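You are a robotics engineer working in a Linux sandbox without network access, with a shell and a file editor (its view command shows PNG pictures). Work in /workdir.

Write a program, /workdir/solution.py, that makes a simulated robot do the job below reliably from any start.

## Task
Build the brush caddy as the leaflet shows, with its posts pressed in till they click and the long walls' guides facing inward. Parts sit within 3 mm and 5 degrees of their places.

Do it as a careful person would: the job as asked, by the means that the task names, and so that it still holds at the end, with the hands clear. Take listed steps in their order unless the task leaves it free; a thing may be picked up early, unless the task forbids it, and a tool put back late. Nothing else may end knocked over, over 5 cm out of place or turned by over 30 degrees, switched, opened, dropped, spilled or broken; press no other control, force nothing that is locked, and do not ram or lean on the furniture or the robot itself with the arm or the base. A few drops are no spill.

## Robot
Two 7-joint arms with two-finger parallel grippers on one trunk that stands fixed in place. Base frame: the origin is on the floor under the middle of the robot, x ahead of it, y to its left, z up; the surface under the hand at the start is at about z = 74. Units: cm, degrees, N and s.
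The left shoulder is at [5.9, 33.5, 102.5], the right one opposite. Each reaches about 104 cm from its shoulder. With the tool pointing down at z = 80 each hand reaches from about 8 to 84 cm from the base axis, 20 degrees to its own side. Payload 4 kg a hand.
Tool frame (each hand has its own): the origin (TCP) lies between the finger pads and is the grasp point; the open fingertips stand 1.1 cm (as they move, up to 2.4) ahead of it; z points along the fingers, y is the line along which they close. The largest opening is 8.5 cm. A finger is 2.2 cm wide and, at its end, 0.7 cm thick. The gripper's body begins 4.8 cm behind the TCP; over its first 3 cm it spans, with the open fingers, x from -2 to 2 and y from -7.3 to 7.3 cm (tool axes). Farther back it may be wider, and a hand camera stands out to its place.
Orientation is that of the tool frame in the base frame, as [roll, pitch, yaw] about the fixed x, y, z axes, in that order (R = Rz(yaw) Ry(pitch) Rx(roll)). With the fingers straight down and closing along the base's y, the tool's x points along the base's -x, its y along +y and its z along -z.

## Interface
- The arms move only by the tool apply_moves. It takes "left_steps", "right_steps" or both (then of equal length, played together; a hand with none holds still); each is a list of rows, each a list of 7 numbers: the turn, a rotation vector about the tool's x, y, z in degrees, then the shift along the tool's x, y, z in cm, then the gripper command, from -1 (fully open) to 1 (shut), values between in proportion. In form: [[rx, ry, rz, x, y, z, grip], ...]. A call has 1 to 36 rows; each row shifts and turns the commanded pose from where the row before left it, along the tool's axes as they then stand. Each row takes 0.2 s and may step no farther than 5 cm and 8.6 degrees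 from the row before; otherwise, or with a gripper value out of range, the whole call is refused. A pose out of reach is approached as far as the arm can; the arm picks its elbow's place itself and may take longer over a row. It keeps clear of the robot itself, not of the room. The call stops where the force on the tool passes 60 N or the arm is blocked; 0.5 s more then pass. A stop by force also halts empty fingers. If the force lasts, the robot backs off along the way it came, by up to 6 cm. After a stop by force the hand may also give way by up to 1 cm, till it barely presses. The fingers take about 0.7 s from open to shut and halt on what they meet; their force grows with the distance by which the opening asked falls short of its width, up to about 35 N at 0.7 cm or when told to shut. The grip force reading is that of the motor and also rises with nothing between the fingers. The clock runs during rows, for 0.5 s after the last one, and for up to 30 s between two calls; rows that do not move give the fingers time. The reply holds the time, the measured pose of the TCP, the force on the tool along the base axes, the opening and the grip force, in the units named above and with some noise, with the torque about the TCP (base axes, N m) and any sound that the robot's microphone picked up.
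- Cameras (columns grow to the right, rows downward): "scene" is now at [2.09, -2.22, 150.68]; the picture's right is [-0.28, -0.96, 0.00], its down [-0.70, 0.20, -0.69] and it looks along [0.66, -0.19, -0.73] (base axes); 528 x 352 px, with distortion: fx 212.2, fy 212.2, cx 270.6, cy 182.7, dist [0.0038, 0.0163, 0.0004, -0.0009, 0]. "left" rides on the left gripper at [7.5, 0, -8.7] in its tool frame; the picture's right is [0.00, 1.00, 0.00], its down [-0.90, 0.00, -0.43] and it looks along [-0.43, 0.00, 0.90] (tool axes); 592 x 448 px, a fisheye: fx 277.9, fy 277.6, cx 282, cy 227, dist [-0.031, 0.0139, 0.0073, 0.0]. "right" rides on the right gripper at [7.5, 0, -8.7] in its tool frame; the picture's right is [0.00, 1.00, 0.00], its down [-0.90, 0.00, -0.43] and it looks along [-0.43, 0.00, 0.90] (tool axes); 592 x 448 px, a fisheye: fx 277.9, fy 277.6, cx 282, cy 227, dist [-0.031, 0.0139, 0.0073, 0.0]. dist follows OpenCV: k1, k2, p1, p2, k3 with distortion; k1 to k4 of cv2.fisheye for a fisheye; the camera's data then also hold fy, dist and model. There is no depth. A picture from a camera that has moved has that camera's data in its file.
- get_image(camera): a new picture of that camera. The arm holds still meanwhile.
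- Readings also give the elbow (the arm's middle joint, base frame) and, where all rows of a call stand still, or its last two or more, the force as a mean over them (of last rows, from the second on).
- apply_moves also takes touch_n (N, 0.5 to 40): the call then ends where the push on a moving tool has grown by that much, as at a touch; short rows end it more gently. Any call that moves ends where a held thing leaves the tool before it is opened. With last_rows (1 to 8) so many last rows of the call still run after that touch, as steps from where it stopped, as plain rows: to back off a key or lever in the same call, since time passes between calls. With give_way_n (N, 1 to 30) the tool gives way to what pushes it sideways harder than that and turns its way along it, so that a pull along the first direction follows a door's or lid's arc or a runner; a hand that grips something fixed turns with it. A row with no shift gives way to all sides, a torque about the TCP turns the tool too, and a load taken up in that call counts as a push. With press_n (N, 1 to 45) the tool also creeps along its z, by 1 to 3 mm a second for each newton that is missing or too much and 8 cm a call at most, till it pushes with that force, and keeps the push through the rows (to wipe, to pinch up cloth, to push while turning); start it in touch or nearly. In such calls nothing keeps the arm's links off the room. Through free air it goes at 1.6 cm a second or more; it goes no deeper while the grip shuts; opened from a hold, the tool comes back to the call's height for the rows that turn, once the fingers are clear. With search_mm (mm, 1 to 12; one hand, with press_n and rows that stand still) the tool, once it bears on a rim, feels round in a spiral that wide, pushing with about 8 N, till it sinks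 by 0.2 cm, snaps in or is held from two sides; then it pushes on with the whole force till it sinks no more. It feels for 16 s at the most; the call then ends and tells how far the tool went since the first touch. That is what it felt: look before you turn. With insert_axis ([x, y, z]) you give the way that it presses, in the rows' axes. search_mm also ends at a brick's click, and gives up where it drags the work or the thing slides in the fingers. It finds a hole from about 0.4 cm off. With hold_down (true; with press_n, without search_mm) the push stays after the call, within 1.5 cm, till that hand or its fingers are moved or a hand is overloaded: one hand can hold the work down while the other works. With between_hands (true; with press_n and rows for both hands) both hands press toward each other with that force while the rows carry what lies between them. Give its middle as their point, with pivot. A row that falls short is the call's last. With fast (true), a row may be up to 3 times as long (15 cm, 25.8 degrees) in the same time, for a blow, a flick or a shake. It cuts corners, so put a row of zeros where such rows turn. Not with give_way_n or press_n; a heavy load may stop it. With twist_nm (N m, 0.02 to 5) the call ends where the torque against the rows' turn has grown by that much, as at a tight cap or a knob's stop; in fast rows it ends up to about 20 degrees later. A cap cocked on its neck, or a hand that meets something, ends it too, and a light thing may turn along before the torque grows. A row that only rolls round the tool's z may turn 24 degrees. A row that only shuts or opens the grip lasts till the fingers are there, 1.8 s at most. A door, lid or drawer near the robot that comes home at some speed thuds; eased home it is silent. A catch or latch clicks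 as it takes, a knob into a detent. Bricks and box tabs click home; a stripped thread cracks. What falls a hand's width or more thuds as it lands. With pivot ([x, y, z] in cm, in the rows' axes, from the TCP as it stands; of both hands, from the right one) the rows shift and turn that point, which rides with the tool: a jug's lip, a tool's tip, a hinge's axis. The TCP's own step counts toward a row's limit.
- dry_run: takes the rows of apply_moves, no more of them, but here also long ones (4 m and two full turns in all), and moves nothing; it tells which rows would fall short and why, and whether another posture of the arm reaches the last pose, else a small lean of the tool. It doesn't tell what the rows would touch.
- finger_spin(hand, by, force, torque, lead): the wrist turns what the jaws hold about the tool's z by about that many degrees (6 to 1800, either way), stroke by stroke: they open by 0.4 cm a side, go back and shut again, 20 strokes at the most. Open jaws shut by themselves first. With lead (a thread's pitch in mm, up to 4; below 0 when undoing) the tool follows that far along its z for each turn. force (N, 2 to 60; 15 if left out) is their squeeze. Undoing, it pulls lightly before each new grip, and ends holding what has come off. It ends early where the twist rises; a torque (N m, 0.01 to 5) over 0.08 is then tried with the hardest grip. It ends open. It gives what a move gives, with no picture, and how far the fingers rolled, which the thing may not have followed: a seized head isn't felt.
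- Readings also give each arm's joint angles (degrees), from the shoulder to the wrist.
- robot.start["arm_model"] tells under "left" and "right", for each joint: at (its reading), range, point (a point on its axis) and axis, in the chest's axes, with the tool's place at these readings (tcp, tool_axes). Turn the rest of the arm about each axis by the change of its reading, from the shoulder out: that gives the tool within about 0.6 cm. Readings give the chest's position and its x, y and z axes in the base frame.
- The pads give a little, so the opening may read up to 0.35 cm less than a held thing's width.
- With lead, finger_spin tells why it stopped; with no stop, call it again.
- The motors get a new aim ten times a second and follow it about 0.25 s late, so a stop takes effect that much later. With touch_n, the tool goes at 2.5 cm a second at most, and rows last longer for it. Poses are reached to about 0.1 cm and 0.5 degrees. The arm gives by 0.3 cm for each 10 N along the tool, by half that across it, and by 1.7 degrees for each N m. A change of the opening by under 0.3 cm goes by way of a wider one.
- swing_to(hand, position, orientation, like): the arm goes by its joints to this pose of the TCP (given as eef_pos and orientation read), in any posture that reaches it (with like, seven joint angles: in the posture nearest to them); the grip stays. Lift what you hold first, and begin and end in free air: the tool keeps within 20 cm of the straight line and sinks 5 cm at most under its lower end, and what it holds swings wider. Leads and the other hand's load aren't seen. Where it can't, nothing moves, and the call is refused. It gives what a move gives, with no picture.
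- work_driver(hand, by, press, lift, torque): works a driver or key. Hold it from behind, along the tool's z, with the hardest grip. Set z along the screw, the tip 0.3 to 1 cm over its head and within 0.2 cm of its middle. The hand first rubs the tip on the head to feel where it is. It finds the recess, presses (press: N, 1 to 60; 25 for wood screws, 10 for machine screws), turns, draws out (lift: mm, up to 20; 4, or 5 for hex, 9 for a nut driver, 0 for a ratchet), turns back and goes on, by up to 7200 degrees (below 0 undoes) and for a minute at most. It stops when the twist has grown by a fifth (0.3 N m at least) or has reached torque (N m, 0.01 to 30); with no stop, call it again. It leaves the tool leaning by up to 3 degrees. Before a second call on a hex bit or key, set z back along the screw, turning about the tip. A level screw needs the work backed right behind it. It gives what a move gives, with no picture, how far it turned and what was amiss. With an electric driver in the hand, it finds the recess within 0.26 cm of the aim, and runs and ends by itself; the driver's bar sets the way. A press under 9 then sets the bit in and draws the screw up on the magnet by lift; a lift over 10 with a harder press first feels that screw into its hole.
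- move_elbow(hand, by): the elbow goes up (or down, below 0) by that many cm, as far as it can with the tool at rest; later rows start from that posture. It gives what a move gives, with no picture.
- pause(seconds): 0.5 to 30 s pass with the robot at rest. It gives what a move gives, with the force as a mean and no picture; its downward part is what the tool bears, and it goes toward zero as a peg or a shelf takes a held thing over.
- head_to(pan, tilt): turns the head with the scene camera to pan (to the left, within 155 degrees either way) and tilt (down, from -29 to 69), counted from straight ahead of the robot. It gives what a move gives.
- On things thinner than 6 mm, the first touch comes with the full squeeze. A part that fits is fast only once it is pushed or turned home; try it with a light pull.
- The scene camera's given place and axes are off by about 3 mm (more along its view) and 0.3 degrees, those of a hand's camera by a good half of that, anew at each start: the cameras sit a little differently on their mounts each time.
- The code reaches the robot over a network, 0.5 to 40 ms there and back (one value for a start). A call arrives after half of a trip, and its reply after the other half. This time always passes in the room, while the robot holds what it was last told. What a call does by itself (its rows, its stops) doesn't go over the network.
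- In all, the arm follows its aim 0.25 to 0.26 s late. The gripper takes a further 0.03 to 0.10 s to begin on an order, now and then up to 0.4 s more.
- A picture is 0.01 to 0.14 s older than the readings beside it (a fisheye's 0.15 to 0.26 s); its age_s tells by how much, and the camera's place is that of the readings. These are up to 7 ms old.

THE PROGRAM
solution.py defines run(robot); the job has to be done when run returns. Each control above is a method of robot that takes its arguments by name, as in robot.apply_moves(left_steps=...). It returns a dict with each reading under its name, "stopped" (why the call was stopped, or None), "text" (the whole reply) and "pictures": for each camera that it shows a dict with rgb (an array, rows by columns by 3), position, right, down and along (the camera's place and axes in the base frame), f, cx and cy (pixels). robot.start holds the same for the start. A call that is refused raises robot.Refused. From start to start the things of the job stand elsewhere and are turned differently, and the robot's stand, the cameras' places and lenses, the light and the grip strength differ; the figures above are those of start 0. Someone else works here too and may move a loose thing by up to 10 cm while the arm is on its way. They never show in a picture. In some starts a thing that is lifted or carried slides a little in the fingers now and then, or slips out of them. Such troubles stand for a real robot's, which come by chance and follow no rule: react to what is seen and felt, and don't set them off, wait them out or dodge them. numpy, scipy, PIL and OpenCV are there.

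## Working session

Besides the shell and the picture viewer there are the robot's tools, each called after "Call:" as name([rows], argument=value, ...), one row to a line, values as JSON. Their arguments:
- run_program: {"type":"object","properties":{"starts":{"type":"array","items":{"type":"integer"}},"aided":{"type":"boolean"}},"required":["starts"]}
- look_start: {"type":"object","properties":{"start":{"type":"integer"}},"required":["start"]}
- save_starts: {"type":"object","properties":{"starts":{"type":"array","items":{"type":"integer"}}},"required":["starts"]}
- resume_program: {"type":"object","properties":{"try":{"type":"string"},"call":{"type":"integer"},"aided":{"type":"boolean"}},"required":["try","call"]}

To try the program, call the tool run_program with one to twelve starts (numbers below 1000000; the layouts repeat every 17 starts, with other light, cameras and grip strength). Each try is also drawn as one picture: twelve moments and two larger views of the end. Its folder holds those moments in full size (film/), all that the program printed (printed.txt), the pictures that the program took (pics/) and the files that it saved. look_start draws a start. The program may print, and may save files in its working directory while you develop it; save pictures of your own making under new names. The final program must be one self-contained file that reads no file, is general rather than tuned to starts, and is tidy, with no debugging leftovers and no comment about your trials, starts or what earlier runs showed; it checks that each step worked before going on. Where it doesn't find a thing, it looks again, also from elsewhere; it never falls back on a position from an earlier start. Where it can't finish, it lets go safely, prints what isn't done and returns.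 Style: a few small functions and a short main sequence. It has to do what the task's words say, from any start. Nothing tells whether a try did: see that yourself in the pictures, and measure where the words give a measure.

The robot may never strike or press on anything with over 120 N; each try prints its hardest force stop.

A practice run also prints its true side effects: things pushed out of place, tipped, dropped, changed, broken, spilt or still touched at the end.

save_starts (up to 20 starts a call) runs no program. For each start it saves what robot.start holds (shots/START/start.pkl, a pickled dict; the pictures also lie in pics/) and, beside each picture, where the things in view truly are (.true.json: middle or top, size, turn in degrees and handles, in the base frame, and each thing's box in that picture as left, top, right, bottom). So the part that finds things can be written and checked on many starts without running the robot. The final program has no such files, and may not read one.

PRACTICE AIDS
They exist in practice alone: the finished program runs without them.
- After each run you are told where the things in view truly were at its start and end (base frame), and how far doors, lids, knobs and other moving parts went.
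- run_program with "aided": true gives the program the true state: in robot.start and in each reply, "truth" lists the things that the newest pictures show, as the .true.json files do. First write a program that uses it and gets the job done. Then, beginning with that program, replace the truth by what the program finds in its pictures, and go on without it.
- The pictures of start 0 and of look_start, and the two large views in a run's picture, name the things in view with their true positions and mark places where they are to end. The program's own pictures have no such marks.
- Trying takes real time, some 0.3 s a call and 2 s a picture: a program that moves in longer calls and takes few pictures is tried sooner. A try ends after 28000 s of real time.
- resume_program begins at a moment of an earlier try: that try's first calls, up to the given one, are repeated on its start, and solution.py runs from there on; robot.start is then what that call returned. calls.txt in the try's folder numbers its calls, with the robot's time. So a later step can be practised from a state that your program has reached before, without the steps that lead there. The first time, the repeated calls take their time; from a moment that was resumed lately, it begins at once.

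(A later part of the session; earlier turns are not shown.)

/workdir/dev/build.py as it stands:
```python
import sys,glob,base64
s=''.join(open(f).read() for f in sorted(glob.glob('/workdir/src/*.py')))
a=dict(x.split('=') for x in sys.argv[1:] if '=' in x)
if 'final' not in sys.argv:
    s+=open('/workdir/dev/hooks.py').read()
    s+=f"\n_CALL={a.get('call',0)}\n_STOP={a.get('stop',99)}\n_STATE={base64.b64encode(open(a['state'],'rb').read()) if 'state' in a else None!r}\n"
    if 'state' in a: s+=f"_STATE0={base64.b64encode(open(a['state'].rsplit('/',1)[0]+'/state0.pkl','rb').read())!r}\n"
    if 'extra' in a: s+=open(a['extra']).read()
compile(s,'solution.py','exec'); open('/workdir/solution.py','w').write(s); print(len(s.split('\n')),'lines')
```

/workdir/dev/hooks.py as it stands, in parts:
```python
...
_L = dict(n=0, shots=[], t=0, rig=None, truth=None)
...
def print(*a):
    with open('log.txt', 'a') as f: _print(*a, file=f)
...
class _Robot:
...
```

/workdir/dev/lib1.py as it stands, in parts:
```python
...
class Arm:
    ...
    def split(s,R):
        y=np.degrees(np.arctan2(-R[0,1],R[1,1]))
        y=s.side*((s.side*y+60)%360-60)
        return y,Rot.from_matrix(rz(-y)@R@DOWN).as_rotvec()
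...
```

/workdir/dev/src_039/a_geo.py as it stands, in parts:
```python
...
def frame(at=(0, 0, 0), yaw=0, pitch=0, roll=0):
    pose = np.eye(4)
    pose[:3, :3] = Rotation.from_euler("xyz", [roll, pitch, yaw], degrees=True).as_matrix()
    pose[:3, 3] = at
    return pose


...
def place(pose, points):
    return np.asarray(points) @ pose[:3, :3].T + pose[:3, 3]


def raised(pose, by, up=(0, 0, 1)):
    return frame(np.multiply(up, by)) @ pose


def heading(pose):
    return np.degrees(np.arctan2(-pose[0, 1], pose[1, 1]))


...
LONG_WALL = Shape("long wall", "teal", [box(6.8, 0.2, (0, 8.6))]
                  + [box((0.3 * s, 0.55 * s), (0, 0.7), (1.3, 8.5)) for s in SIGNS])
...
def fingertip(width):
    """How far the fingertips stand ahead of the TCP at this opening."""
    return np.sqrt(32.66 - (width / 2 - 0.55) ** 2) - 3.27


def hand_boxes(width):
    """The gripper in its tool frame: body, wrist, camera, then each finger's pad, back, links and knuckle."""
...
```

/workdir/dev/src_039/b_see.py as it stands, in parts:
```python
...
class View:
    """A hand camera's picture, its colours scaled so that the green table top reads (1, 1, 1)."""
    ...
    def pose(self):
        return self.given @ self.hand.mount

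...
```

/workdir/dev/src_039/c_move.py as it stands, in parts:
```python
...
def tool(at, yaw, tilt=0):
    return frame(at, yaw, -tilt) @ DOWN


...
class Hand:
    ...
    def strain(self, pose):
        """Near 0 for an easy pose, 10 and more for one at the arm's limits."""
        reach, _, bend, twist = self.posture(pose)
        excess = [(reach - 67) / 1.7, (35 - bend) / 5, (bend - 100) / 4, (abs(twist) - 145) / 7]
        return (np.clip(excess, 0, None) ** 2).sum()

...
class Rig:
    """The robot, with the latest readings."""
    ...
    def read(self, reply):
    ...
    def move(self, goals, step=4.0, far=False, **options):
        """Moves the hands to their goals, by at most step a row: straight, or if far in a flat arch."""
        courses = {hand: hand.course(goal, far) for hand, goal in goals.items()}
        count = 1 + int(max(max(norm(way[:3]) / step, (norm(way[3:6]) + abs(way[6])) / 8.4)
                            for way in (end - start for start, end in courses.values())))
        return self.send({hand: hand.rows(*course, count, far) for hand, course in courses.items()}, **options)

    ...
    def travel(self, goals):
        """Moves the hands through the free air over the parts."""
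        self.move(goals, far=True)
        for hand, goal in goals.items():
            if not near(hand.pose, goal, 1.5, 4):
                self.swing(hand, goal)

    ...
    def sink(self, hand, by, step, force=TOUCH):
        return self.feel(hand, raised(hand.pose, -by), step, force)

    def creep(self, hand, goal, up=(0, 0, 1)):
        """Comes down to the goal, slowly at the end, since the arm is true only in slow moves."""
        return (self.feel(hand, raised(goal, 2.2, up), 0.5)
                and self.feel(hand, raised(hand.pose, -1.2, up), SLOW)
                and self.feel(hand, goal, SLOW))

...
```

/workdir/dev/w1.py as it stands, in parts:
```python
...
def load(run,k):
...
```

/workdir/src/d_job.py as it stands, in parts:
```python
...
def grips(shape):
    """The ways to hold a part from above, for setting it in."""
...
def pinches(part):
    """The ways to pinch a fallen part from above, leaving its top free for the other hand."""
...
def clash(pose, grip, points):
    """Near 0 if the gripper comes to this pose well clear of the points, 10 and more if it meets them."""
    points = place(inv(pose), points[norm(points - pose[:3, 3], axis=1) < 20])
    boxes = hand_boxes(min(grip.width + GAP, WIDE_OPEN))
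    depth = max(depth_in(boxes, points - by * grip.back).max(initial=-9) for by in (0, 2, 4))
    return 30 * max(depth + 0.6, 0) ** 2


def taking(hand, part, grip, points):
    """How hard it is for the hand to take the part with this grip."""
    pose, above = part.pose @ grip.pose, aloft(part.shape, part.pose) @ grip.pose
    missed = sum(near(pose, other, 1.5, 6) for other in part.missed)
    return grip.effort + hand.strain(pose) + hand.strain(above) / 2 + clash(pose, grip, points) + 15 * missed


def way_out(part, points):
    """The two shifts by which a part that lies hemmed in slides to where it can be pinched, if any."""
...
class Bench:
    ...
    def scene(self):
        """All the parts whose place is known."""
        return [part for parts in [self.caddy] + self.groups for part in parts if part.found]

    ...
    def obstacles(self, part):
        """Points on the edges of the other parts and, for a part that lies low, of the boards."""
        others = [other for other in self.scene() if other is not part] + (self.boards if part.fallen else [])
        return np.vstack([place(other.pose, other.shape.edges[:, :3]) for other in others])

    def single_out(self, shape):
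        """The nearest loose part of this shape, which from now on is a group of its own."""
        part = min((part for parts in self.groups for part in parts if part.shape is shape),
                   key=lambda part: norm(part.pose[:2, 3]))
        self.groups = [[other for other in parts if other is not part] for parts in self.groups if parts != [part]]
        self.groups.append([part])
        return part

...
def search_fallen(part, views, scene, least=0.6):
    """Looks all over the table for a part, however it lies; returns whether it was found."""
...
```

```bash
cd /workdir; sed -n 1,75p src/b_see.py; cat runs/039_start60/pics/225_left.json; cat dev/hooks.py; cat dev/x1.py; echo -------; cat dev/x2.py
```

```text
# ---------------------------------------------------------------- seeing

# Weights of red, green and blue by which each colour stands out from whatever lies behind it.
CONTRAST = {"dark": (-0.1, -0.3, -0.1), "grey": (0, 0, 1), "teal": (-1, 0.5, 0.5), "orange": (0.6, 0, -0.7)}
PROFILE_STEP = 0.5
SURE = 0.55  # the share of its outline by which a part counts as seen


class View:
    """A hand camera's picture, its colours scaled so that the green table top reads (1, 1, 1)."""

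    def __init__(self, picture, hand, grippers):
        self.lens, self.hand, self.grippers = picture, hand, grippers
        self.given = frame(picture["position"])
        self.given[:3, :3] = np.transpose([picture[axis] for axis in ("right", "down", "along")])
        rgb = np.asarray(picture["rgb"], np.float32)
        r, g, b = rgb.transpose(2, 0, 1)
        table = (g > 1.04 * r) & (g > 1.02 * b) & (r > 0.6 * g) & (g > 50)
        self.rgb = rgb / (np.median(rgb[table], 0) if table.mean() > 0.01 else np.float32([115, 137, 118]))
        self.levels = {colour: self.rgb @ np.float32(weights) for colour, weights in CONTRAST.items()}
        r, g, b = cv2.GaussianBlur(self.rgb, (0, 0), 0.7).transpose(2, 0, 1)
        green = cv2.erode(np.uint8((abs(r - g) < 0.11 * g) & (abs(b - g) < 0.14 * g) & (g > 0.4)), np.ones((9, 9)))
        self.table = np.zeros_like(green)
        if green.any():
            cv2.fillConvexPoly(self.table, cv2.convexHull(cv2.findNonZero(green)), 1)
        self.masks = {"dark": (g < 0.68) & (r > 1.02 * g) & (r < 1.6 * g) & (b > 0.9 * g) & (self.table > 0),
                      "grey": (b > 0.85) & (r + b > 2.17 * g) & (b > 0.84 * r) & (r > 0.95 * g),
                      "teal": (r < 0.76 * g) & (b > 0.92 * g),
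                      "orange": (r > 1.65 * g) & (b < 0.75 * g) & (g > 0.3)}

    @property
    def pose(self):
        return self.given @ self.hand.mount

    def project(self, points):
        x, y, z = np.moveaxis(place(inv(self.pose), points), -1, 0)
        radius = np.hypot(x, y) + 1e-9
        angle = np.arctan2(radius, z)
        scale = angle * np.polyval([*self.lens["dist"][::-1], 1], angle ** 2) / radius
        return np.stack([x * scale * self.lens["f"] + self.lens["cx"],
                         y * scale * self.lens["fy"] + self.lens["cy"]], -1)

    def shows(self, points, others, alike=()):
        """Which points lie in the picture, neither behind one of the others nor before one of the alike."""
        pixel = self.project(points)
        seen = ((pixel > 4) & (pixel < np.array(self.rgb.shape[1::-1]) - 5)).all(1)
        seen &= norm(pixel - (self.lens["cx"], self.lens["cy"]), axis=1) < self.lens["f"]
        for pose, boxes, behind in ([(*gripper, 0) for gripper in self.grippers]
                                    + [(part.pose, part.shape.boxes, 2 * (part in alike)) for part in others]):
            back = inv(pose)
            seen[seen] = ~crossed(boxes, place(back, points[seen]), place(back, self.pose[:3, 3]), 0.1, behind)
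        return seen


def outline(view, part, scene):
    """The visible points of a part's outline: places, pixels, outward normals in the picture."""
    shape, eye = part.shape, place(inv(part.pose), view.pose[:3, 3])
    point, a, b, radius = np.split(shape.edges, [3, 6, 9], axis=1)
    ray, along = unit(eye - point), np.cross(a, b)
    front_a, front_b = (ray * a).sum(1) > 0, (ray * b).sum(1) > 0
    out = np.cross(along, ray)
    keep = np.where(shape.is_lip, ray[:, 2] * a[:, 2] > 0.4, front_a != front_b) & (norm(out, axis=1) > 0.3)
    out = unit(out) * np.sign((out * np.where(shape.is_lip[:, None], b, a + b)).sum(1, keepdims=True))
    point = point + radius * (out - a - b)
    keep &= shape.is_lip | ~crossed(shape.boxes, point + 0.06 * out, eye, -0.3 * shape.boxes[:, 6], behind=1)
    keep &= (place(part.pose, point)[:, 2] > BOARDS) | (not part.stands)
    fallen = shape.upright and not part.stands
    alike = [other for other in scene if other.shape.colour == shape.colour and (other.stands or fallen)]
    keep[keep] = view.shows(place(part.pose, point[keep]), scene - {part}, alike)
    point, along, out = (place(part.pose, p[keep]) for p in (point, point + 0.01 * along, point + 0.01 * out))
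    pixel = view.project(point)
    normal = unit(view.project(along) - pixel)[:, ::-1] * (1, -1)
    normal *= np.sign(((view.project(out) - pixel) * normal).sum(1, keepdims=True))
{"position": [60.22, 51.95, 103.12], "right": [0.8665, 0.4992, -0.0003], "down": [0.4154, -0.7208, 0.5549], "along": [0.2768, -0.4809, -0.8319], "f": 277.9, "cx": 282.0, "cy": 227.0, "fy": 277.6, "dist": [-0.031, 0.0139, 0.0073, 0.0], "model": "fisheye", "age_s": 0.201}

# ======== dev hooks
import pickle, time, base64, traceback
np.set_printoptions(precision=2, suppress=True, linewidth=200)
_L = dict(n=0, shots=[], t=0, rig=None, truth=None)
_print = print
def print(*a):
    with open('log.txt', 'a') as f: _print(*a, file=f)
def _st(T): return np.r_[T[:3, 3], Rotation.from_matrix(T[:3, :3]).as_euler('xyz', degrees=True)]
class _Robot:
    def __init__(s, r): s.r = r; s.start = r.start; s.Refused = r.Refused
    def __getattr__(s, name):
        def call(**kw):
            _L['n'] += 1
            r = getattr(s.r, name)(**kw)
            _L['t'] = r.get('t', _L['t'])
            if r.get('truth'): _L['truth'] = r['truth']
            if name in ('apply_moves', 'swing_to'):
                hs = [h for h in ('left', 'right') if h + '_steps' in kw or kw.get('hand') == h]
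                o = {k: v for k, v in kw.items() if not k.endswith('_steps') and k not in ('insert_axis', 'position', 'orientation', 'like')}
                ex = {k: v for k, v in r.items() if k not in ('text', 'pictures', 'truth', 't', 'stopped') and not k.startswith(('left', 'right', 'chest', 'head'))}
                tx = [l for l in r['text'].split('\n') if l and not l.startswith(('left', 'right', 'chest', 'head', 't:', 'truth'))]
                print(f"   #{_L['n']} t{_L['t']}", name[:5], [len(kw.get(h + '_steps', [])) for h in hs], o or '', *[f"{h[0]} {r[h+'_eef_pos']} F{r[h+'_ft_force']} w{r[h+'_width']}" for h in hs], (r['stopped'] or '')[:70], {k:v for k,v in ex.items() if not k.startswith('stopped')} or '', [l[:160] for l in tx if not l.startswith('stopped')] or '')
            return r
        return call
_look = Rig.look
def _look2(self, *hs):
    v = _look(self, *hs)
    _L['shots'].append(dict(n=_L['n'], pics=[x.lens for x in v], grippers=v[0].grippers, mounts=[x.hand.mount for x in v], names=[x.hand.name for x in v], truth=_L['truth'],
                            parts=[(p.shape.name, p.pose) for p in _L.get('all', [])]))
    print(f"   look {len(_L['shots'])-1} (#{_L['n']})")
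    return v
Rig.look = _look2
def _wrap(name, show):
    f = globals()[name]
    def g(*a, **k):
        t = time.process_time(); r = f(*a, **k); show(r, time.process_time() - t, *a, **k); return r
    globals()[name] = g
_wrap('search', lambda r, t, parts, *a, **k: print('  search', parts[0].shape.name, len(parts), r, _st(parts[0].pose), round(t, 1)))
_wrap('search_fallen', lambda r, t, part, views, scene, *a: print('  near', part.shape.name, r, round(agreement([part], views, scene), 2), _st(part.pose), round(t, 1)))
_wrap('lower', lambda r, t, rig, hand, goal: print('down', to_step(inv(goal) @ hand.load.pose), r))
_wrap('seated', lambda r, t, rig, bench, part, *a: print('placed', r))
_wrap('way_out', lambda r, t, part, *a: part.fallen and print('  WAY', np.array(r).ravel(), round(t, 1)))
_grasp = grasp
def grasp(rig, hand, part, grip):
    print('  grip', hand.name, _st(grip.pose @ DOWN), grip.width, np.array(hand.posture(part.pose @ grip.pose)))
    return _grasp(rig, hand, part, grip)
_fit = fit
def fit(parts, views, spread, scene=(), about=np.eye(4), calibrate=()):
    before = parts[0].pose
    _fit(parts, views, spread, scene, about, calibrate)
    if traceback.extract_stack()[-2].name not in ('fit_best', 'search_fallen'):
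        print('  fit', parts[0].shape.name, len(parts), _st(parts[0].pose), 'moved', to_step(inv(before) @ parts[0].pose), np.array([agreement(parts, [v], scene) for v in views]))
_wrap('fit_best', lambda r, t, parts, views, changes, spread, scene=(), *a, **k: not traceback.extract_stack()[-3].name.startswith('search') and parts[0].pose[0, 3] > 20 and print('  best', parts[0].shape.name, len(changes), r, round(agreement(parts, views, scene), 2), _st(parts[0].pose), np.array([agreement(parts, [v], scene) for v in views[:2]]), round(t, 1)))
_DROPS = {}; _GO_ON = False
_pick_up = pick_up
_PLACES = {}
def pick_up(rig, bench, part, slot):
    p = _PLACES.pop(_L['k'], None); how = HANDLING[part.shape]
    if p: HANDLING[part.shape] = how._replace(spots=[how.spots[p[4]]])
    _pick_up(rig, bench, part, slot)
    if p:
        HANDLING[part.shape] = how; hand = rig.holder(); B = bench.base.pose
        if (B[1, 1] if abs(B[1, 1]) > 0.7 else B[1, 0]) < 0: B = B @ frame(yaw=180)
        T = B @ frame((p[0], p[1], -1.4), p[2], 0, p[3])
        if not p[4] and abs(wrapped(heading(T) - heading(part.pose))) > 90: T = T @ frame(yaw=180)
        rig.travel({hand: hand.bringing(aloft(part.shape, T)), rig.other(hand): parked(rig.other(hand), T[:3, 3])}); rig.creep(hand, hand.bringing(T)); let_go(rig, hand)
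        print('DROP placed', _st(part.pose)); raise Trouble('it was placed')
    d = _DROPS.pop(_L['k'], None)
    if d is not None:
        hand = rig.holder()
        start, end = hand.course(hand.bringing(aloft(part.shape, bench.base.pose @ hand.slot)), True)
        way = end - start
        rows = hand.rows(start, end, 1 + int(max(norm(way[:3]) / 4, (norm(way[3:6]) + abs(way[6])) / 8.4)), True)
        if d == 'r': d = _L['rng'].uniform()
        if d == 'e': d = _L['rng'].uniform(0.5, 0.85)
        k = int(d * len(rows)); rows = rows[:k + 5]
        for row in rows[k:]: row[6] = 1 - 2 * min(hand.grip.width + 1.5, 8.5) / 8.5
        print('DROP', k, len(rows))
        rig.send({hand: rows})
_SHIFTS = {}
def _shift(parts):
    r = _L['rng']; a = r.uniform(0, 6.3); d = r.uniform(1, 10); m = frame(middle(parts))
    shift_all(parts, frame((d * np.cos(a), d * np.sin(a), 0)) @ m @ frame(yaw=r.uniform(-25, 25)) @ inv(m)); print('SHIFT', parts[0].shape.name, round(d, 1))
_install = install
def install(rig, bench, shape, slot):
    k = _L['k'] = [i for i, s in enumerate(STEPS) if s[1] is slot][0]
    _L['all'] = [p for g in [bench.caddy] + bench.groups for p in g]
    if k >= _STOP: raise SystemExit
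    print(f"STEP {k} {shape.name} after call {_L['n']}")
    pickle.dump(dict(n=_L['n'], k=k, caddy=[(p.shape.name, p.pose) for p in bench.caddy], groups=[[(p.shape.name, p.pose) for p in g] for g in bench.groups], hands=[(h.mount, h.opening) for h in rig.hands]), open(f'state{k}.pkl', 'wb'))
    if _SHIFTS.get(k) == 'base': _shift(bench.caddy)
    if _SHIFTS.get(k) == 'group': _shift([g for g in bench.groups if any(p.shape is shape for p in g)][0])
    try: return _install(rig, bench, shape, slot)
    except Trouble as t:
        if not _GO_ON: raise
        print('FAILED', t); lost = bench.groups.pop()[0]; lost.shape = Shape('lost ' + lost.shape.name, lost.shape.colour, lost.shape.boxes)
        if lost.found: bench.groups.insert(0, [lost])
_run = run
def run(robot):
    robot = _Robot(robot); _L['rng'] = np.random.default_rng(int(100 * abs(robot.start['left_eef_pos'][0])))
    try:
        if _STATE:
            S = pickle.loads(base64.b64decode(_STATE)); rig = Rig(robot); _L['n'] = _CALL or S['n']
            shapes = {s.name: s for s in [BASE, *HANDLING]}
            caddy, *groups = ([Part(shapes[n], T) for n, T in g] for g in [S['caddy']] + S['groups'])
            bench = Bench(caddy[0]); bench.caddy, bench.groups = caddy, groups
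            for p in caddy + sum(groups, []): p.found = True
            S0 = pickle.loads(base64.b64decode(_STATE0)); b0 = Bench(caddy[0]); b0.groups = [[Part(shapes[n], T) for n, T in g] for g in S0['groups']]
            w, e = b0.groups[2][0], b0.groups[2][2]
            if (inv(w.pose) @ e.pose)[1, 3] < 0: w.pose = w.pose @ frame(yaw=180)
            b0.note_boards(); bench.boards = b0.boards; print('BOARDS', [_st(b.pose) for b in bench.boards])
            for h, (m, o) in zip(rig.hands, S['hands']): h.mount, h.opening = m, 8.5
            for shape, slot in STEPS[S['k']:]: install(rig, bench, shape, slot)
        else: _run(robot)
    except SystemExit: pass
    except Exception: print(traceback.format_exc()); _print(traceback.format_exc()[-300:])
    finally: pickle.dump(_L['shots'], open('shots.pkl', 'wb'))
def run(robot):
    rig = Rig(robot); h = rig.hands[1]; l = rig.hands[0]; h.opening = 3
    rig.travel({l: aimed((55,10,88),285,35,54), h: tool((60,-20,103),-160)})
    for _ in range(3): rig.read(robot.pause(seconds=1))
    cmd = h.pose.copy()
    def go(goal, step, tag, **k):
        nonlocal cmd
        a, b = lean_and_yaw(cmd), lean_and_yaw(goal); b[6] = a[6] + wrapped(b[6]-a[6])
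        n = 1 + int(max(norm((b-a)[:3])/step, (norm((b-a)[3:6])+abs(b[6]-a[6]))/8.4))
        rig.send({h: h.rows(a, b, n)}, **k); cmd = goal; show(tag)
    def show(tag): print(tag, (h.pose-cmd)[:3,3], 'tip', place(h.pose,(0,0,9))-place(cmd,(0,0,9)), to_step(inv(cmd)@h.pose)[3:])
    def wait(n):
        for _ in range(n): rig.read(robot.pause(seconds=.5)); show('   wait')
    for at, yaw, t in (((52,-2,103),-95,0),((62,-8,103),-190,-12),((55,-10,103),-30,12)):
        go(tool(at,yaw,t),4.5,'travel'); wait(2)
        go(raised(cmd,-10),2.5,'down10'); wait(4)
        for _ in range(4): go(raised(cmd,-.2),1,'down.2')
        go(raised(cmd,-1),.15,'down1'); wait(2)
        go(raised(cmd,-1),.15,'down1t',touch_n=6); wait(1)
        go(raised(cmd,12.8),4,'up')
-------
_get_ready = get_ready
def get_ready(rig):
    r = _L['rng']; _DROPS.update({int(r.choice([5, 6, 7, 8, 9])): 'e', int(r.choice([0, 3, 4, 4, 10, 10])): 'r'})
    return _get_ready(rig)
```

```bash
cd /workdir; cat > dev/w5.py <<'E'
__name__='x'; exec(open('dev/w1.py').read().split('for run in')[0]); import json
from PIL import Image
hands=(Hand('left',1),Hand('right',-1))
CAM=np.eye(4); CAM[:3,:3]=np.transpose([[0,1,0],[-.9026,0,-.4305],[-.4305,0,.9026]]); CAM[:3,3]=(7.5,0,-8.7)
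def views_of(run,n0,n1):
    out=[]
    for f in sorted(glob.glob(f'runs/{run}/pics/*_left.json')):
        if n0<=int(f.split('/')[-1][:3])<=n1:
            j=json.load(open(f)); j['rgb']=np.array(Image.open(f[:-4]+'png').convert('RGB')); v=View(j,hands[0],[]); v.grippers=[(v.given@inv(CAM),hand_boxes(8.5))]; out.append(v)
    return out
if sys.argv[0].endswith('w5.py'):
  b=load('runs/036_start111',5); p=b.single_out(LONG_WALL); print([(q.shape.name,q.pose[:3,3],round(heading(q.pose))) for g in b.groups for q in g]); p.pose=raised(p.pose,5)
  for i,(n0,n1) in enumerate([(191,228),(242,270),(285,305),(318,338),(353,373),(386,406)]):
    V=views_of('039_start60',n0,n1)
    r=search_fallen(p,V,b.scene(),0.4); p.missed=[np.eye(4)]*i; pts=b.obstacles(p)
    out=f"{i} {r} c{place(p.pose,p.shape.centre)} o{p.pose[:3,3]} rpy{Rotation.from_matrix(p.pose[:3,:3]).as_euler('xyz',degrees=True)} up{p.pose[2,:3].round(2).tolist()} fallen {p.fallen} way {np.array(way_out(p,pts)).ravel()}"
    G=pinches(p) if p.fallen else grips(p.shape)
    O=sorted([(float(round(taking(h,p,g,pts),1)),h.name,float(round(clash(p.pose@g.pose,g,pts),1)),float(round(g.effort,1)),g.width,g.pose[:3,3].round(1).tolist()) for h,g in product(hands,G)])[:3]
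    print(out,*O,sep='\n   ',flush=True)
    pickle.dump(p.pose,open(f'/tmp/p60_{i}.pkl','wb'))
E
timeout 250 python3 dev/w5.py
```

```text
[('top rim', array([ 66.9, -18.1,  77.4]), 84), ('long wall', array([73.7, 38.4, 74.6]), 92), ('end wall', array([62.1, 43.7, 74.6]), 92), ('end wall', array([62.5, 32.1, 74.6]), 92), ('divider', array([55.8, 37.7, 74.6]), -88), ('long wall', array([68.2, 38.2, 74.6]), 92)]
0 True c[65.2 37.7 78.2] o[68.5 37.8 75.4] rpy[-46.9   0.8  92.5] up[-0.01, -0.73, 0.68] fallen False way []
   (77.8, 'left', 37.1, 40.6, 0.4, [-4.2, 0.0, 7.8])
   (78.0, 'left', 35.4, 42.6, 0.4, [-4.3, 0.0, 8.0])
   (78.1, 'left', 37.1, 40.6, 0.4, [-4.2, 0.0, 7.8])
1 True c[67.  38.  75.8] o[71.3 38.3 76. ] rpy[-89.6   0.   93.3] up[-0.0, -1.0, 0.01] fallen True way [ 0.2  0.1 -0.   2.3 -5.2  0. ]
   (57.2, 'left', 55.9, 1.3, 8.6, [5.1, -0.4, 4.3])
   (57.2, 'left', 55.9, 1.3, 8.6, [5.1, -0.4, 4.3])
   (58.2, 'left', 58.4, -0.2, 8.6, [5.0, -0.4, 4.3])
2 True c[67.4 36.3 75.8] o[71.7 36.5 76. ] rpy[-89.1   0.2  92.3] up[-0.0, -1.0, 0.01] fallen True way [ 0.9 -3.4 -0.   0.9 -3.8 -0. ]
   (88.7, 'left', 87.5, 1.2, 8.6, [-5.1, -0.4, 4.3])
   (88.7, 'left', 87.5, 1.2, 8.6, [-5.1, -0.4, 4.3])
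   (92.2, 'left', 86.6, 5.5, 8.6, [-5.1, -0.4, 4.3])
3 True c[67.4 36.3 75.8] o[71.7 36.5 76. ] rpy[-89.1   0.2  92.3] up[-0.0, -1.0, 0.02] fallen True way [ 0.6 -3.5  0.   1.4  0.   0. ]
   (89.9, 'left', 88.7, 1.2, 8.6, [-5.1, -0.4, 4.3])
   (89.9, 'left', 88.7, 1.2, 8.6, [-5.1, -0.4, 4.3])
   (93.3, 'left', 87.8, 5.5, 8.6, [-5.1, -0.4, 4.3])
4 True c[68.6 40.  75.8] o[72.9 40.3 76. ] rpy[-89.1   0.3  94.4] up[-0.0, -1.0, 0.02] fallen True way [-1.  -4.4  0.   1.7 -2.7 -0. ]
   (62.6, 'left', 57.1, 5.5, 8.6, [-5.1, -0.4, 4.3])
   (62.6, 'left', 57.1, 5.5, 8.6, [-5.1, -0.4, 4.3])
   (63.4, 'left', 62.2, 1.2, 8.6, [-5.1, -0.4, 4.3])
5 True c[68.6 39.9 75.8] o[72.8 40.3 76. ] rpy[-89.    0.1  94.2] up[-0.0, -1.0, 0.02] fallen True way [ 0.2 -1.1  0.   0.4 -5.5  0. ]
   (66.0, 'left', 60.5, 5.5, 8.6, [-5.1, -0.4, 4.3])
   (66.0, 'left', 60.5, 5.5, 8.6, [-5.1, -0.4, 4.3])
   (66.3, 'left', 65.1, 1.2, 8.6, [-5.1, -0.4, 4.3])
```

```bash
cd /workdir; python3 - <<'E'
import pickle,base64
P=base64.b64encode(open('/tmp/p60_1.pkl','rb').read())
open('dev/x3.py','w').write('''
def run(robot):
    robot = _Robot(robot); rig = Rig(robot); h = rig.hands[0]
    def wall():
        robot.get_image(camera='left')
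        w = [t for t in _L['truth'] if 'long wall' in str(t)]
        print('TRUTH', w); return w
    try:
        wall()
        def mid():
            w = wall(); c = [[v for v in t.values() if isinstance(v, (list, tuple)) and len(v) == 3][0] for t in w]
            return np.array(min(c, key=lambda c: c[2]))
        c = mid()
        if c[2] > 76.8: print('not flat'); return
        for force, tilt, way in ((5, 12, (0.1, -1, 0)), (15, 12, (0.1, -1, 0)), (5, 0, (0, 1, 0)), (15, 0, (0, 1, 0))):
            print('DRAG', force, tilt, way)
            h.opening = 0.3
            goal = min((tool(c, yaw, t) @ frame((0, 0, 0.5 - fingertip(0))) for yaw in (2,) for t in (tilt, -tilt)), key=h.strain); print('strain', h.strain(goal))
            rig.travel({h: raised(goal, 10)}); rig.creep(h, goal)
            for _ in range(2): rig.move({h: frame(np.multiply(way, 1.4)) @ h.pose}, step=0.5, press_n=force)
            rig.sink(h, -1, 0.5); rig.move({h: raised(h.pose, 9)}); c = mid()
    except Exception: print(traceback.format_exc())
''')
E
python3 dev/build.py extra=dev/x3.py; python3 -c "
import json,glob;print(json.load(open(sorted(glob.glob('/workdir/shots/*/pics/*left.true.json'))[0])).__repr__()[:500])"
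```

```text
1357 lines
{'time_s': 0.0, 'things': [{'name': 'caddy base', 'centre': [55.4, -9.7, 74.8], 'size': [18.0, 11.0, 1.6], 'yaw': -94.0, 'tilt': 0, 'foot_top_z': [74.0, 75.6], 'box': [40, 172, 134, 249]}, {'name': 'drain grate', 'centre': [66.9, -18.2, 75.7], 'size': [11.9, 4.9, 1.8], 'yaw': -80.0, 'tilt': 21, 'foot_top_z': [74.0, 77.4], 'box': [42, 253, 96, 289]}, {'name': 'long wall panel', 'centre': [64.2, 17.0, 78.9], 'size': [13.6, 0.9, 8.6], 'yaw': -90.0, 'tilt': 0, 'foot_top_z': [74.6, 83.2], 'box': [189
```

Call:
resume_program(try="039_start60", call=235, aided=true)

```text
start 60: the program ran to its end; ended at 553 s after 38 calls; force stops 0; side effects: none; picture: runs/040_start60/film.png
truly, at the start (base frame, cm): caddy base middle [66.0, 8.0, 74.8], turned -90.0 degrees; drain grate middle [53.7, 8.3, 74.9], turned 179.0 degrees; long wall panel middle [73.5, 38.4, 78.9], turned -88.0 degrees; end wall panel middle [62.1, 43.7, 78.9], turned -88.0 degrees; long wall panel middle [68.0, 38.1, 78.9], turned -88.0 degrees; end wall panel middle [62.5, 32.1, 78.9], turned -88.0 degrees; dividing panel middle [55.8, 37.6, 78.4], turned -88.0 degrees; top rim middle [66.9, -18.1, 77.0], turned -96.0 degrees; corner post middle [76.1, -10.1, 80.2], turned -96.0 degrees; corner post middle [75.4, -16.0, 80.2], turned -96.0 degrees; corner post middle [74.7, -22.0, 80.2], turned -96.0 degrees; corner post middle [74.1, -28.0, 80.2], turned -96.0 degrees; post block middle [65.1, -17.9, 75.3], turned -96.0 degrees; panel rack middle [63.3, 37.9, 74.9], turned -88.0 degrees; caddy leaflet middle [93.1, -17.6, 87.3], turned -85.0 degrees
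truly, at the end (base frame, cm): caddy base middle [66.0, 8.1, 74.8], turned -90.0 degrees; drain grate middle [66.1, 8.1, 75.5], turned 90.0 degrees; long wall panel middle [73.7, 38.2, 78.9], turned -88.0 degrees; end wall panel middle [62.0, 43.6, 78.9], turned -88.0 degrees; long wall panel middle [68.0, 39.6, 76.2], turned -88.0 degrees; end wall panel middle [62.5, 31.9, 78.9], turned -88.0 degrees; dividing panel middle [56.0, 37.5, 78.4], turned -88.0 degrees; top rim middle [66.9, -18.1, 77.0], turned -96.0 degrees; corner post middle [70.0, 0.7, 80.2], turned -90.0 degrees; corner post middle [62.2, 0.7, 80.2], turned -90.0 degrees; corner post middle [69.9, 15.5, 80.2], turned -179.0 degrees; corner post middle [62.1, 15.5, 80.2], turned -90.0 degrees; panel rack middle [63.5, 37.8, 74.9], turned -88.0 degrees; red napkin middle [96.5, 43.9, 75.8]; yellow dishcloth middle [91.1, 21.4, 76.5]; post block middle [65.1, -17.9, 75.3], turned -96.0 degrees
```

```bash
cd /workdir; cp dev/solution_039.py solution.py; cat $(ls -d runs/040* | head -1)/log.txt | cut -c1-330
```

```text
TRUTH [{'name': 'long wall panel', 'centre': [73.5, 38.4, 78.9], 'size': [13.6, 0.9, 8.6], 'yaw': -88.0, 'tilt': 0, 'foot_top_z': [74.6, 83.2]}, {'name': 'long wall panel', 'centre': [67.1, 38.0, 76.2], 'size': [13.6, 0.9, 8.6], 'yaw': -87.0, 'tilt': 90, 'foot_top_z': [75.8, 76.7]}]
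TRUTH [{'name': 'long wall panel', 'centre': [73.5, 38.4, 78.9], 'size': [13.6, 0.9, 8.6], 'yaw': -88.0, 'tilt': 0, 'foot_top_z': [74.6, 83.2]}, {'name': 'long wall panel', 'centre': [67.1, 38.0, 76.2], 'size': [13.6, 0.9, 8.6], 'yaw': -87.0, 'tilt': 90, 'foot_top_z': [75.8, 76.7]}]
DRAG 5 12 (0.1, -1, 0)
strain 11.07947773867
   #3 t500.2 apply [11]  l [66.63, 38.08, 87.95] F[0.6, 0.0, -0.5] w0.27   
   #4 t504.6 apply [16] {'touch_n': 6} l [66.67, 37.93, 80.41] F[1.0, 0.1, -0.4] w0.27   
   #5 t506.9 apply [9] {'touch_n': 6} l [66.66, 37.99, 79.26] F[-1.1, 0.6, 3.8] w0.21   
   #6 t508.1 apply [8] {'touch_n': 6} l [66.66, 37.94, 79.26] F[0.2, -0.1, -0.3] w0.17 stopped in row 3 (left hand): the force on the tool changed by as much  
   #7 t509.2 apply [3] {'press_n': 5} l [66.88, 36.63, 79.26] F[0.6, 0.3, 4.6] w0.02   
   #8 t510.3 apply [3] {'press_n': 5} l [66.98, 35.41, 79.3] F[-1.3, 1.7, 4.5] w0.25   
   #9 t511.4 apply [3] {'touch_n': 6} l [66.97, 35.16, 79.98] F[-0.4, 0.0, -0.1] w0.2   
   #10 t513.3 apply [3]  l [67.13, 35.29, 88.79] F[0.2, 0.0, -0.4] w0.2   
TRUTH [{'name': 'long wall panel', 'centre': [73.5, 38.4, 78.9], 'size': [13.6, 0.9, 8.6], 'yaw': -88.0, 'tilt': 0, 'foot_top_z': [74.6, 83.2]}, {'name': 'long wall panel', 'centre': [67.4, 36.3, 76.2], 'size': [13.6, 0.9, 8.6], 'yaw': -88.0, 'tilt': 90, 'foot_top_z': [75.8, 76.7]}]
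DRAG 15 12 (0.1, -1, 0)
strain 9.149653828948887
   #12 t514.4 apply [3]  l [66.99, 36.12, 88.11] F[-0.4, -0.3, 0.4] w0.2   
   #13 t518.1 apply [16] {'touch_n': 6} l [67.01, 36.24, 80.34] F[0.3, 0.2, 0.1] w0.2   
   #14 t520.5 apply [9] {'touch_n': 6} l [66.94, 36.3, 79.28] F[0.6, 0.4, 1.5] w0.12   
   #15 t521.8 apply [9] {'touch_n': 6} l [66.96, 36.3, 79.28] F[0.2, 0.2, 1.1] w0.19 stopped in row 4 (left hand): the force on the tool changed by as much  
   #16 t522.9 apply [3] {'press_n': 15} l [67.32, 35.44, 79.24] F[-3.8, 5.0, 13.6] w0.22   
   #17 t524.0 apply [3] {'press_n': 15} l [67.55, 34.02, 79.19] F[-2.3, 6.4, 12.6] w0.26   
   #18 t525.0 apply [3] {'touch_n': 6} l [67.48, 33.94, 79.2] F[0.0, -0.4, 0.1] w0.19 stopped in row 2 (left hand): the force on the tool changed by as much  
   #19 t526.1 apply [3]  l [67.4, 34.01, 88.32] F[0.1, 0.1, -1.1] w0.19   
TRUTH [{'name': 'long wall panel', 'centre': [73.7, 37.9, 78.9], 'size': [13.6, 0.9, 8.6], 'yaw': -88.0, 'tilt': 0, 'foot_top_z': [74.6, 83.2]}, {'name': 'long wall panel', 'centre': [67.8, 36.2, 76.2], 'size': [13.6, 0.9, 8.6], 'yaw': -88.0, 'tilt': 90, 'foot_top_z': [75.8, 76.7]}]
DRAG 5 0 (0, 1, 0)
strain 15.400115728987954
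   #21 t527.5 apply [4]  l [68.04, 36.19, 88.06] F[-0.7, -0.5, -0.3] w0.19   
   #22 t531.4 apply [16] {'touch_n': 6} l [67.79, 36.18, 80.25] F[-0.2, -0.3, -0.6] w0.19   
   #23 t533.7 apply [9] {'touch_n': 6} l [67.74, 36.14, 79.1] F[-0.3, -0.2, -0.2] w0.19   
   #24 t535.2 apply [7] {'touch_n': 6} l [67.79, 36.11, 79.1] F[0.6, -1.0, -0.1] w0.16 stopped in row 5 (left hand): the force on the tool changed by as much  
   #25 t536.3 apply [3] {'press_n': 5} l [67.79, 37.5, 79.09] F[0.3, -1.6, 2.5] w0.0   
   #26 t537.4 apply [3] {'press_n': 5} l [67.75, 38.99, 79.08] F[-0.3, -0.5, 4.7] w0.0   
   #27 t538.5 apply [3] {'touch_n': 6} l [67.7, 39.0, 79.7] F[-0.6, 0.2, -0.3] w0.18   
   #28 t539.6 apply [3]  l [67.61, 38.94, 88.84] F[0.9, 0.1, -0.7] w0.18   
TRUTH [{'name': 'long wall panel', 'centre': [73.7, 37.9, 78.9], 'size': [13.6, 0.9, 8.6], 'yaw': -88.0, 'tilt': 0, 'foot_top_z': [74.6, 83.2]}, {'name': 'long wall panel', 'centre': [67.8, 38.8, 76.2], 'size': [13.6, 0.9, 8.6], 'yaw': -88.0, 'tilt': 90, 'foot_top_z': [75.8, 76.7]}]
DRAG 15 0 (0, 1, 0)
strain 18.31669086086539
   #30 t540.9 apply [3]  l [67.87, 38.8, 88.18] F[0.3, 0.8, 0.2] w0.18   
   #31 t544.6 apply [16] {'touch_n': 6} l [67.68, 38.86, 80.24] F[0.0, 1.4, -1.2] w0.18   
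   #32 t547.0 apply [9] {'touch_n': 6} l [67.82, 38.83, 79.11] F[-0.5, 0.7, 0.9] w0.11   
   #33 t548.3 apply [7] {'touch_n': 6} l [67.8, 38.82, 79.11] F[-0.4, -0.6, 0.3] w0.15 stopped in row 4 (left hand): the force on the tool changed by as much  
   #34 t549.4 apply [3] {'press_n': 15} l [67.97, 39.79, 79.08] F[0.1, -5.1, 14.4] w0.0   
   #35 t550.5 apply [3] {'press_n': 15} l [67.97, 41.19, 79.06] F[-2.5, -5.3, 13.0] w0.27   
   #36 t551.6 apply [3] {'touch_n': 6} l [67.87, 41.35, 79.07] F[0.0, -0.3, 1.3] w0.14 stopped in row 3 (left hand): the force on the tool changed by as much  
   #37 t552.7 apply [3]  l [67.87, 41.35, 87.98] F[-0.2, 0.3, -0.8] w0.21   
TRUTH [{'name': 'long wall panel', 'centre': [73.7, 38.2, 78.9], 'size': [13.6, 0.9, 8.6], 'yaw': -88.0, 'tilt': 0, 'foot_top_z': [74.6, 83.2]}, {'name': 'long wall panel', 'centre': [68.0, 39.6, 76.2], 'size': [13.6, 0.9, 8.6], 'yaw': -88.0, 'tilt': 90, 'foot_top_z': [75.8, 76.7]}]
```

```bash
cd /workdir; python3 - <<'E'
s=open('dev/x3.py').read()
s=s.replace("for force, tilt, way in ((5, 12, (0.1, -1, 0)), (15, 12, (0.1, -1, 0)), (5, 0, (0, 1, 0)), (15, 0, (0, 1, 0))):","for force, tilt, way, step in ((2, 12, (0.06, -1, 0), 1.5), (3, 12, (-0.03, 2, 0), 2), (2, 12, (0.03, -2, 0), 0.5)):")
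s=s.replace("for _ in range(2): rig.move({h: frame(np.multiply(way, 1.4)) @ h.pose}, step=0.5, press_n=force)","rig.move({h: frame(np.multiply(way, 5)) @ h.pose}, step=step, press_n=force)")
open('dev/x3.py','w').write(s)
E
python3 dev/build.py extra=dev/x3.py
```

```text
1357 lines
```

Call:
resume_program(try="039_start60", call=235, aided=true)

```text
start 60: the program ran to its end; ended at 539 s after 25 calls; force stops 0; side effects: none; picture: runs/041_start60/film.png
truly, at the start (base frame, cm): caddy base middle [66.0, 8.0, 74.8], turned -90.0 degrees; drain grate middle [53.7, 8.3, 74.9], turned 179.0 degrees; long wall panel middle [73.5, 38.4, 78.9], turned -88.0 degrees; end wall panel middle [62.1, 43.7, 78.9], turned -88.0 degrees; long wall panel middle [68.0, 38.1, 78.9], turned -88.0 degrees; end wall panel middle [62.5, 32.1, 78.9], turned -88.0 degrees; dividing panel middle [55.8, 37.6, 78.4], turned -88.0 degrees; top rim middle [66.9, -18.1, 77.0], turned -96.0 degrees; corner post middle [76.1, -10.1, 80.2], turned -96.0 degrees; corner post middle [75.4, -16.0, 80.2], turned -96.0 degrees; corner post middle [74.7, -22.0, 80.2], turned -96.0 degrees; corner post middle [74.1, -28.0, 80.2], turned -96.0 degrees; post block middle [65.1, -17.9, 75.3], turned -96.0 degrees; panel rack middle [63.3, 37.9, 74.9], turned -88.0 degrees; caddy leaflet middle [93.1, -17.6, 87.3], turned -85.0 degrees
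truly, at the end (base frame, cm): caddy base middle [66.0, 8.1, 74.8], turned -90.0 degrees; drain grate middle [66.1, 8.1, 75.5], turned 90.0 degrees; long wall panel middle [73.5, 38.4, 78.9], turned -88.0 degrees; end wall panel middle [61.8, 43.7, 78.9], turned -88.0 degrees; long wall panel middle [67.4, 41.0, 76.2], turned -88.0 degrees; end wall panel middle [62.3, 32.0, 78.9], turned -88.0 degrees; dividing panel middle [55.8, 37.6, 78.4], turned -88.0 degrees; top rim middle [66.9, -18.1, 77.0], turned -96.0 degrees; corner post middle [70.0, 0.7, 80.2], turned -90.0 degrees; corner post middle [62.2, 0.7, 80.2], turned -90.0 degrees; corner post middle [69.9, 15.5, 80.2], turned -179.0 degrees; corner post middle [62.1, 15.5, 80.2], turned -90.0 degrees; panel rack middle [63.3, 37.9, 74.9], turned -88.0 degrees; yellow dishcloth middle [91.1, 21.4, 76.5]; red napkin middle [96.5, 43.9, 75.8]; post block middle [65.1, -17.9, 75.3], turned -96.0 degrees
```

```bash
cd /workdir; cp dev/solution_039.py solution.py; cat $(ls -d runs/041* | head -1)/log.txt | sed -E "s/'(name|size|foot_top_z)': (\[[^]]*\]|'[^']*'),? ?//g" | cut -c1-200
```

```text
TRUTH [{'centre': [73.5, 38.4, 78.9], 'yaw': -88.0, 'tilt': 0, }, {'centre': [67.1, 38.0, 76.2], 'yaw': -87.0, 'tilt': 90, }]
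TRUTH [{'centre': [73.5, 38.4, 78.9], 'yaw': -88.0, 'tilt': 0, }, {'centre': [67.1, 38.0, 76.2], 'yaw': -87.0, 'tilt': 90, }]
DRAG 2 12 (0.06, -1, 0)
strain 11.07947773867
   #3 t500.1 apply [11]  l [66.57, 38.07, 87.9] F[0.1, 0.2, -0.2] w0.3   
   #4 t504.6 apply [16] {'touch_n': 6} l [66.81, 37.88, 80.35] F[-0.2, 0.4, 0.8] w0.3   
   #5 t506.9 apply [9] {'touch_n': 6} l [66.75, 37.94, 79.28] F[0.4, 0.3, 2.2] w0.21   
   #6 t508.2 apply [9] {'touch_n': 6} l [66.79, 37.95, 79.29] F[0.1, -0.2, 1.8] w0.25 stopped in row 4 (left hand): the force on the tool changed by as much  
   #7 t509.5 apply [4] {'press_n': 2} l [67.1, 32.97, 79.22] F[1.2, 0.3, 1.4] w0.28   
   #8 t510.6 apply [3] {'touch_n': 6} l [67.09, 32.94, 80.19] F[-0.5, -0.6, 0.3] w0.28   
   #9 t511.9 apply [3]  l [67.12, 33.05, 89.2] F[-0.2, -0.2, -0.3] w0.28   
TRUTH [{'centre': [73.5, 38.4, 78.9], 'yaw': -88.0, 'tilt': 0, }, {'centre': [67.3, 35.5, 76.2], 'yaw': -88.0, 'tilt': 90, }]
DRAG 3 12 (-0.03, 2, 0)
strain 8.177865106143768
   #11 t513.0 apply [3]  l [67.05, 35.29, 88.0] F[0.7, -0.7, 0.2] w0.28   
   #12 t516.7 apply [16] {'touch_n': 6} l [66.71, 35.49, 80.27] F[0.1, -0.3, 0.0] w0.28   
   #13 t519.1 apply [9] {'touch_n': 6} l [66.68, 35.51, 79.28] F[-0.6, 0.4, 1.6] w0.28   
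   #14 t520.4 apply [9] {'touch_n': 6} l [66.76, 35.48, 79.27] F[0.5, -0.4, 0.7] w0.18 stopped in row 4 (left hand): the force on the tool changed by as much  
   #15 t522.1 apply [6] {'press_n': 3} l [66.54, 45.53, 79.29] F[-0.8, -0.9, 4.9] w0.2   
   #16 t523.2 apply [3] {'touch_n': 6} l [66.56, 45.55, 80.03] F[0.4, 0.5, -0.7] w0.2   
   #17 t524.3 apply [3]  l [66.56, 45.53, 89.27] F[-0.5, -0.1, -0.7] w0.2   
TRUTH [{'centre': [73.5, 38.4, 78.9], 'yaw': -88.0, 'tilt': 0, }, {'centre': [67.3, 44.5, 76.2], 'yaw': -88.0, 'tilt': 90, }]
DRAG 2 12 (0.03, -2, 0)
strain 21.762500632807683
   #19 t525.6 apply [3]  l [67.09, 44.6, 88.14] F[-0.4, -0.5, 0.0] w0.2   
   #20 t529.3 apply [16] {'touch_n': 6} l [66.81, 44.41, 79.95] F[0.4, -0.8, 0.1] w0.2   
   #21 t532.0 apply [9] {'touch_n': 6} l [66.82, 44.31, 79.27] F[-0.8, -0.1, 1.2] w0.2 stopped in row 9 (left hand): the force on the tool changed by as much  
   #22 t536.7 apply [21] {'press_n': 2} l [66.94, 34.2, 78.84] F[0.7, 0.0, -0.7] w0.2   
   #23 t537.8 apply [3] {'touch_n': 6} l [67.08, 34.26, 79.86] F[0.0, -0.6, 0.9] w0.2   
   #24 t538.9 apply [3]  l [66.99, 34.36, 88.76] F[0.6, -0.3, -0.2] w0.2   
TRUTH [{'centre': [73.5, 38.4, 78.9], 'yaw': -88.0, 'tilt': 0, }, {'centre': [67.4, 41.0, 76.2], 'yaw': -88.0, 'tilt': 90, }]
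```

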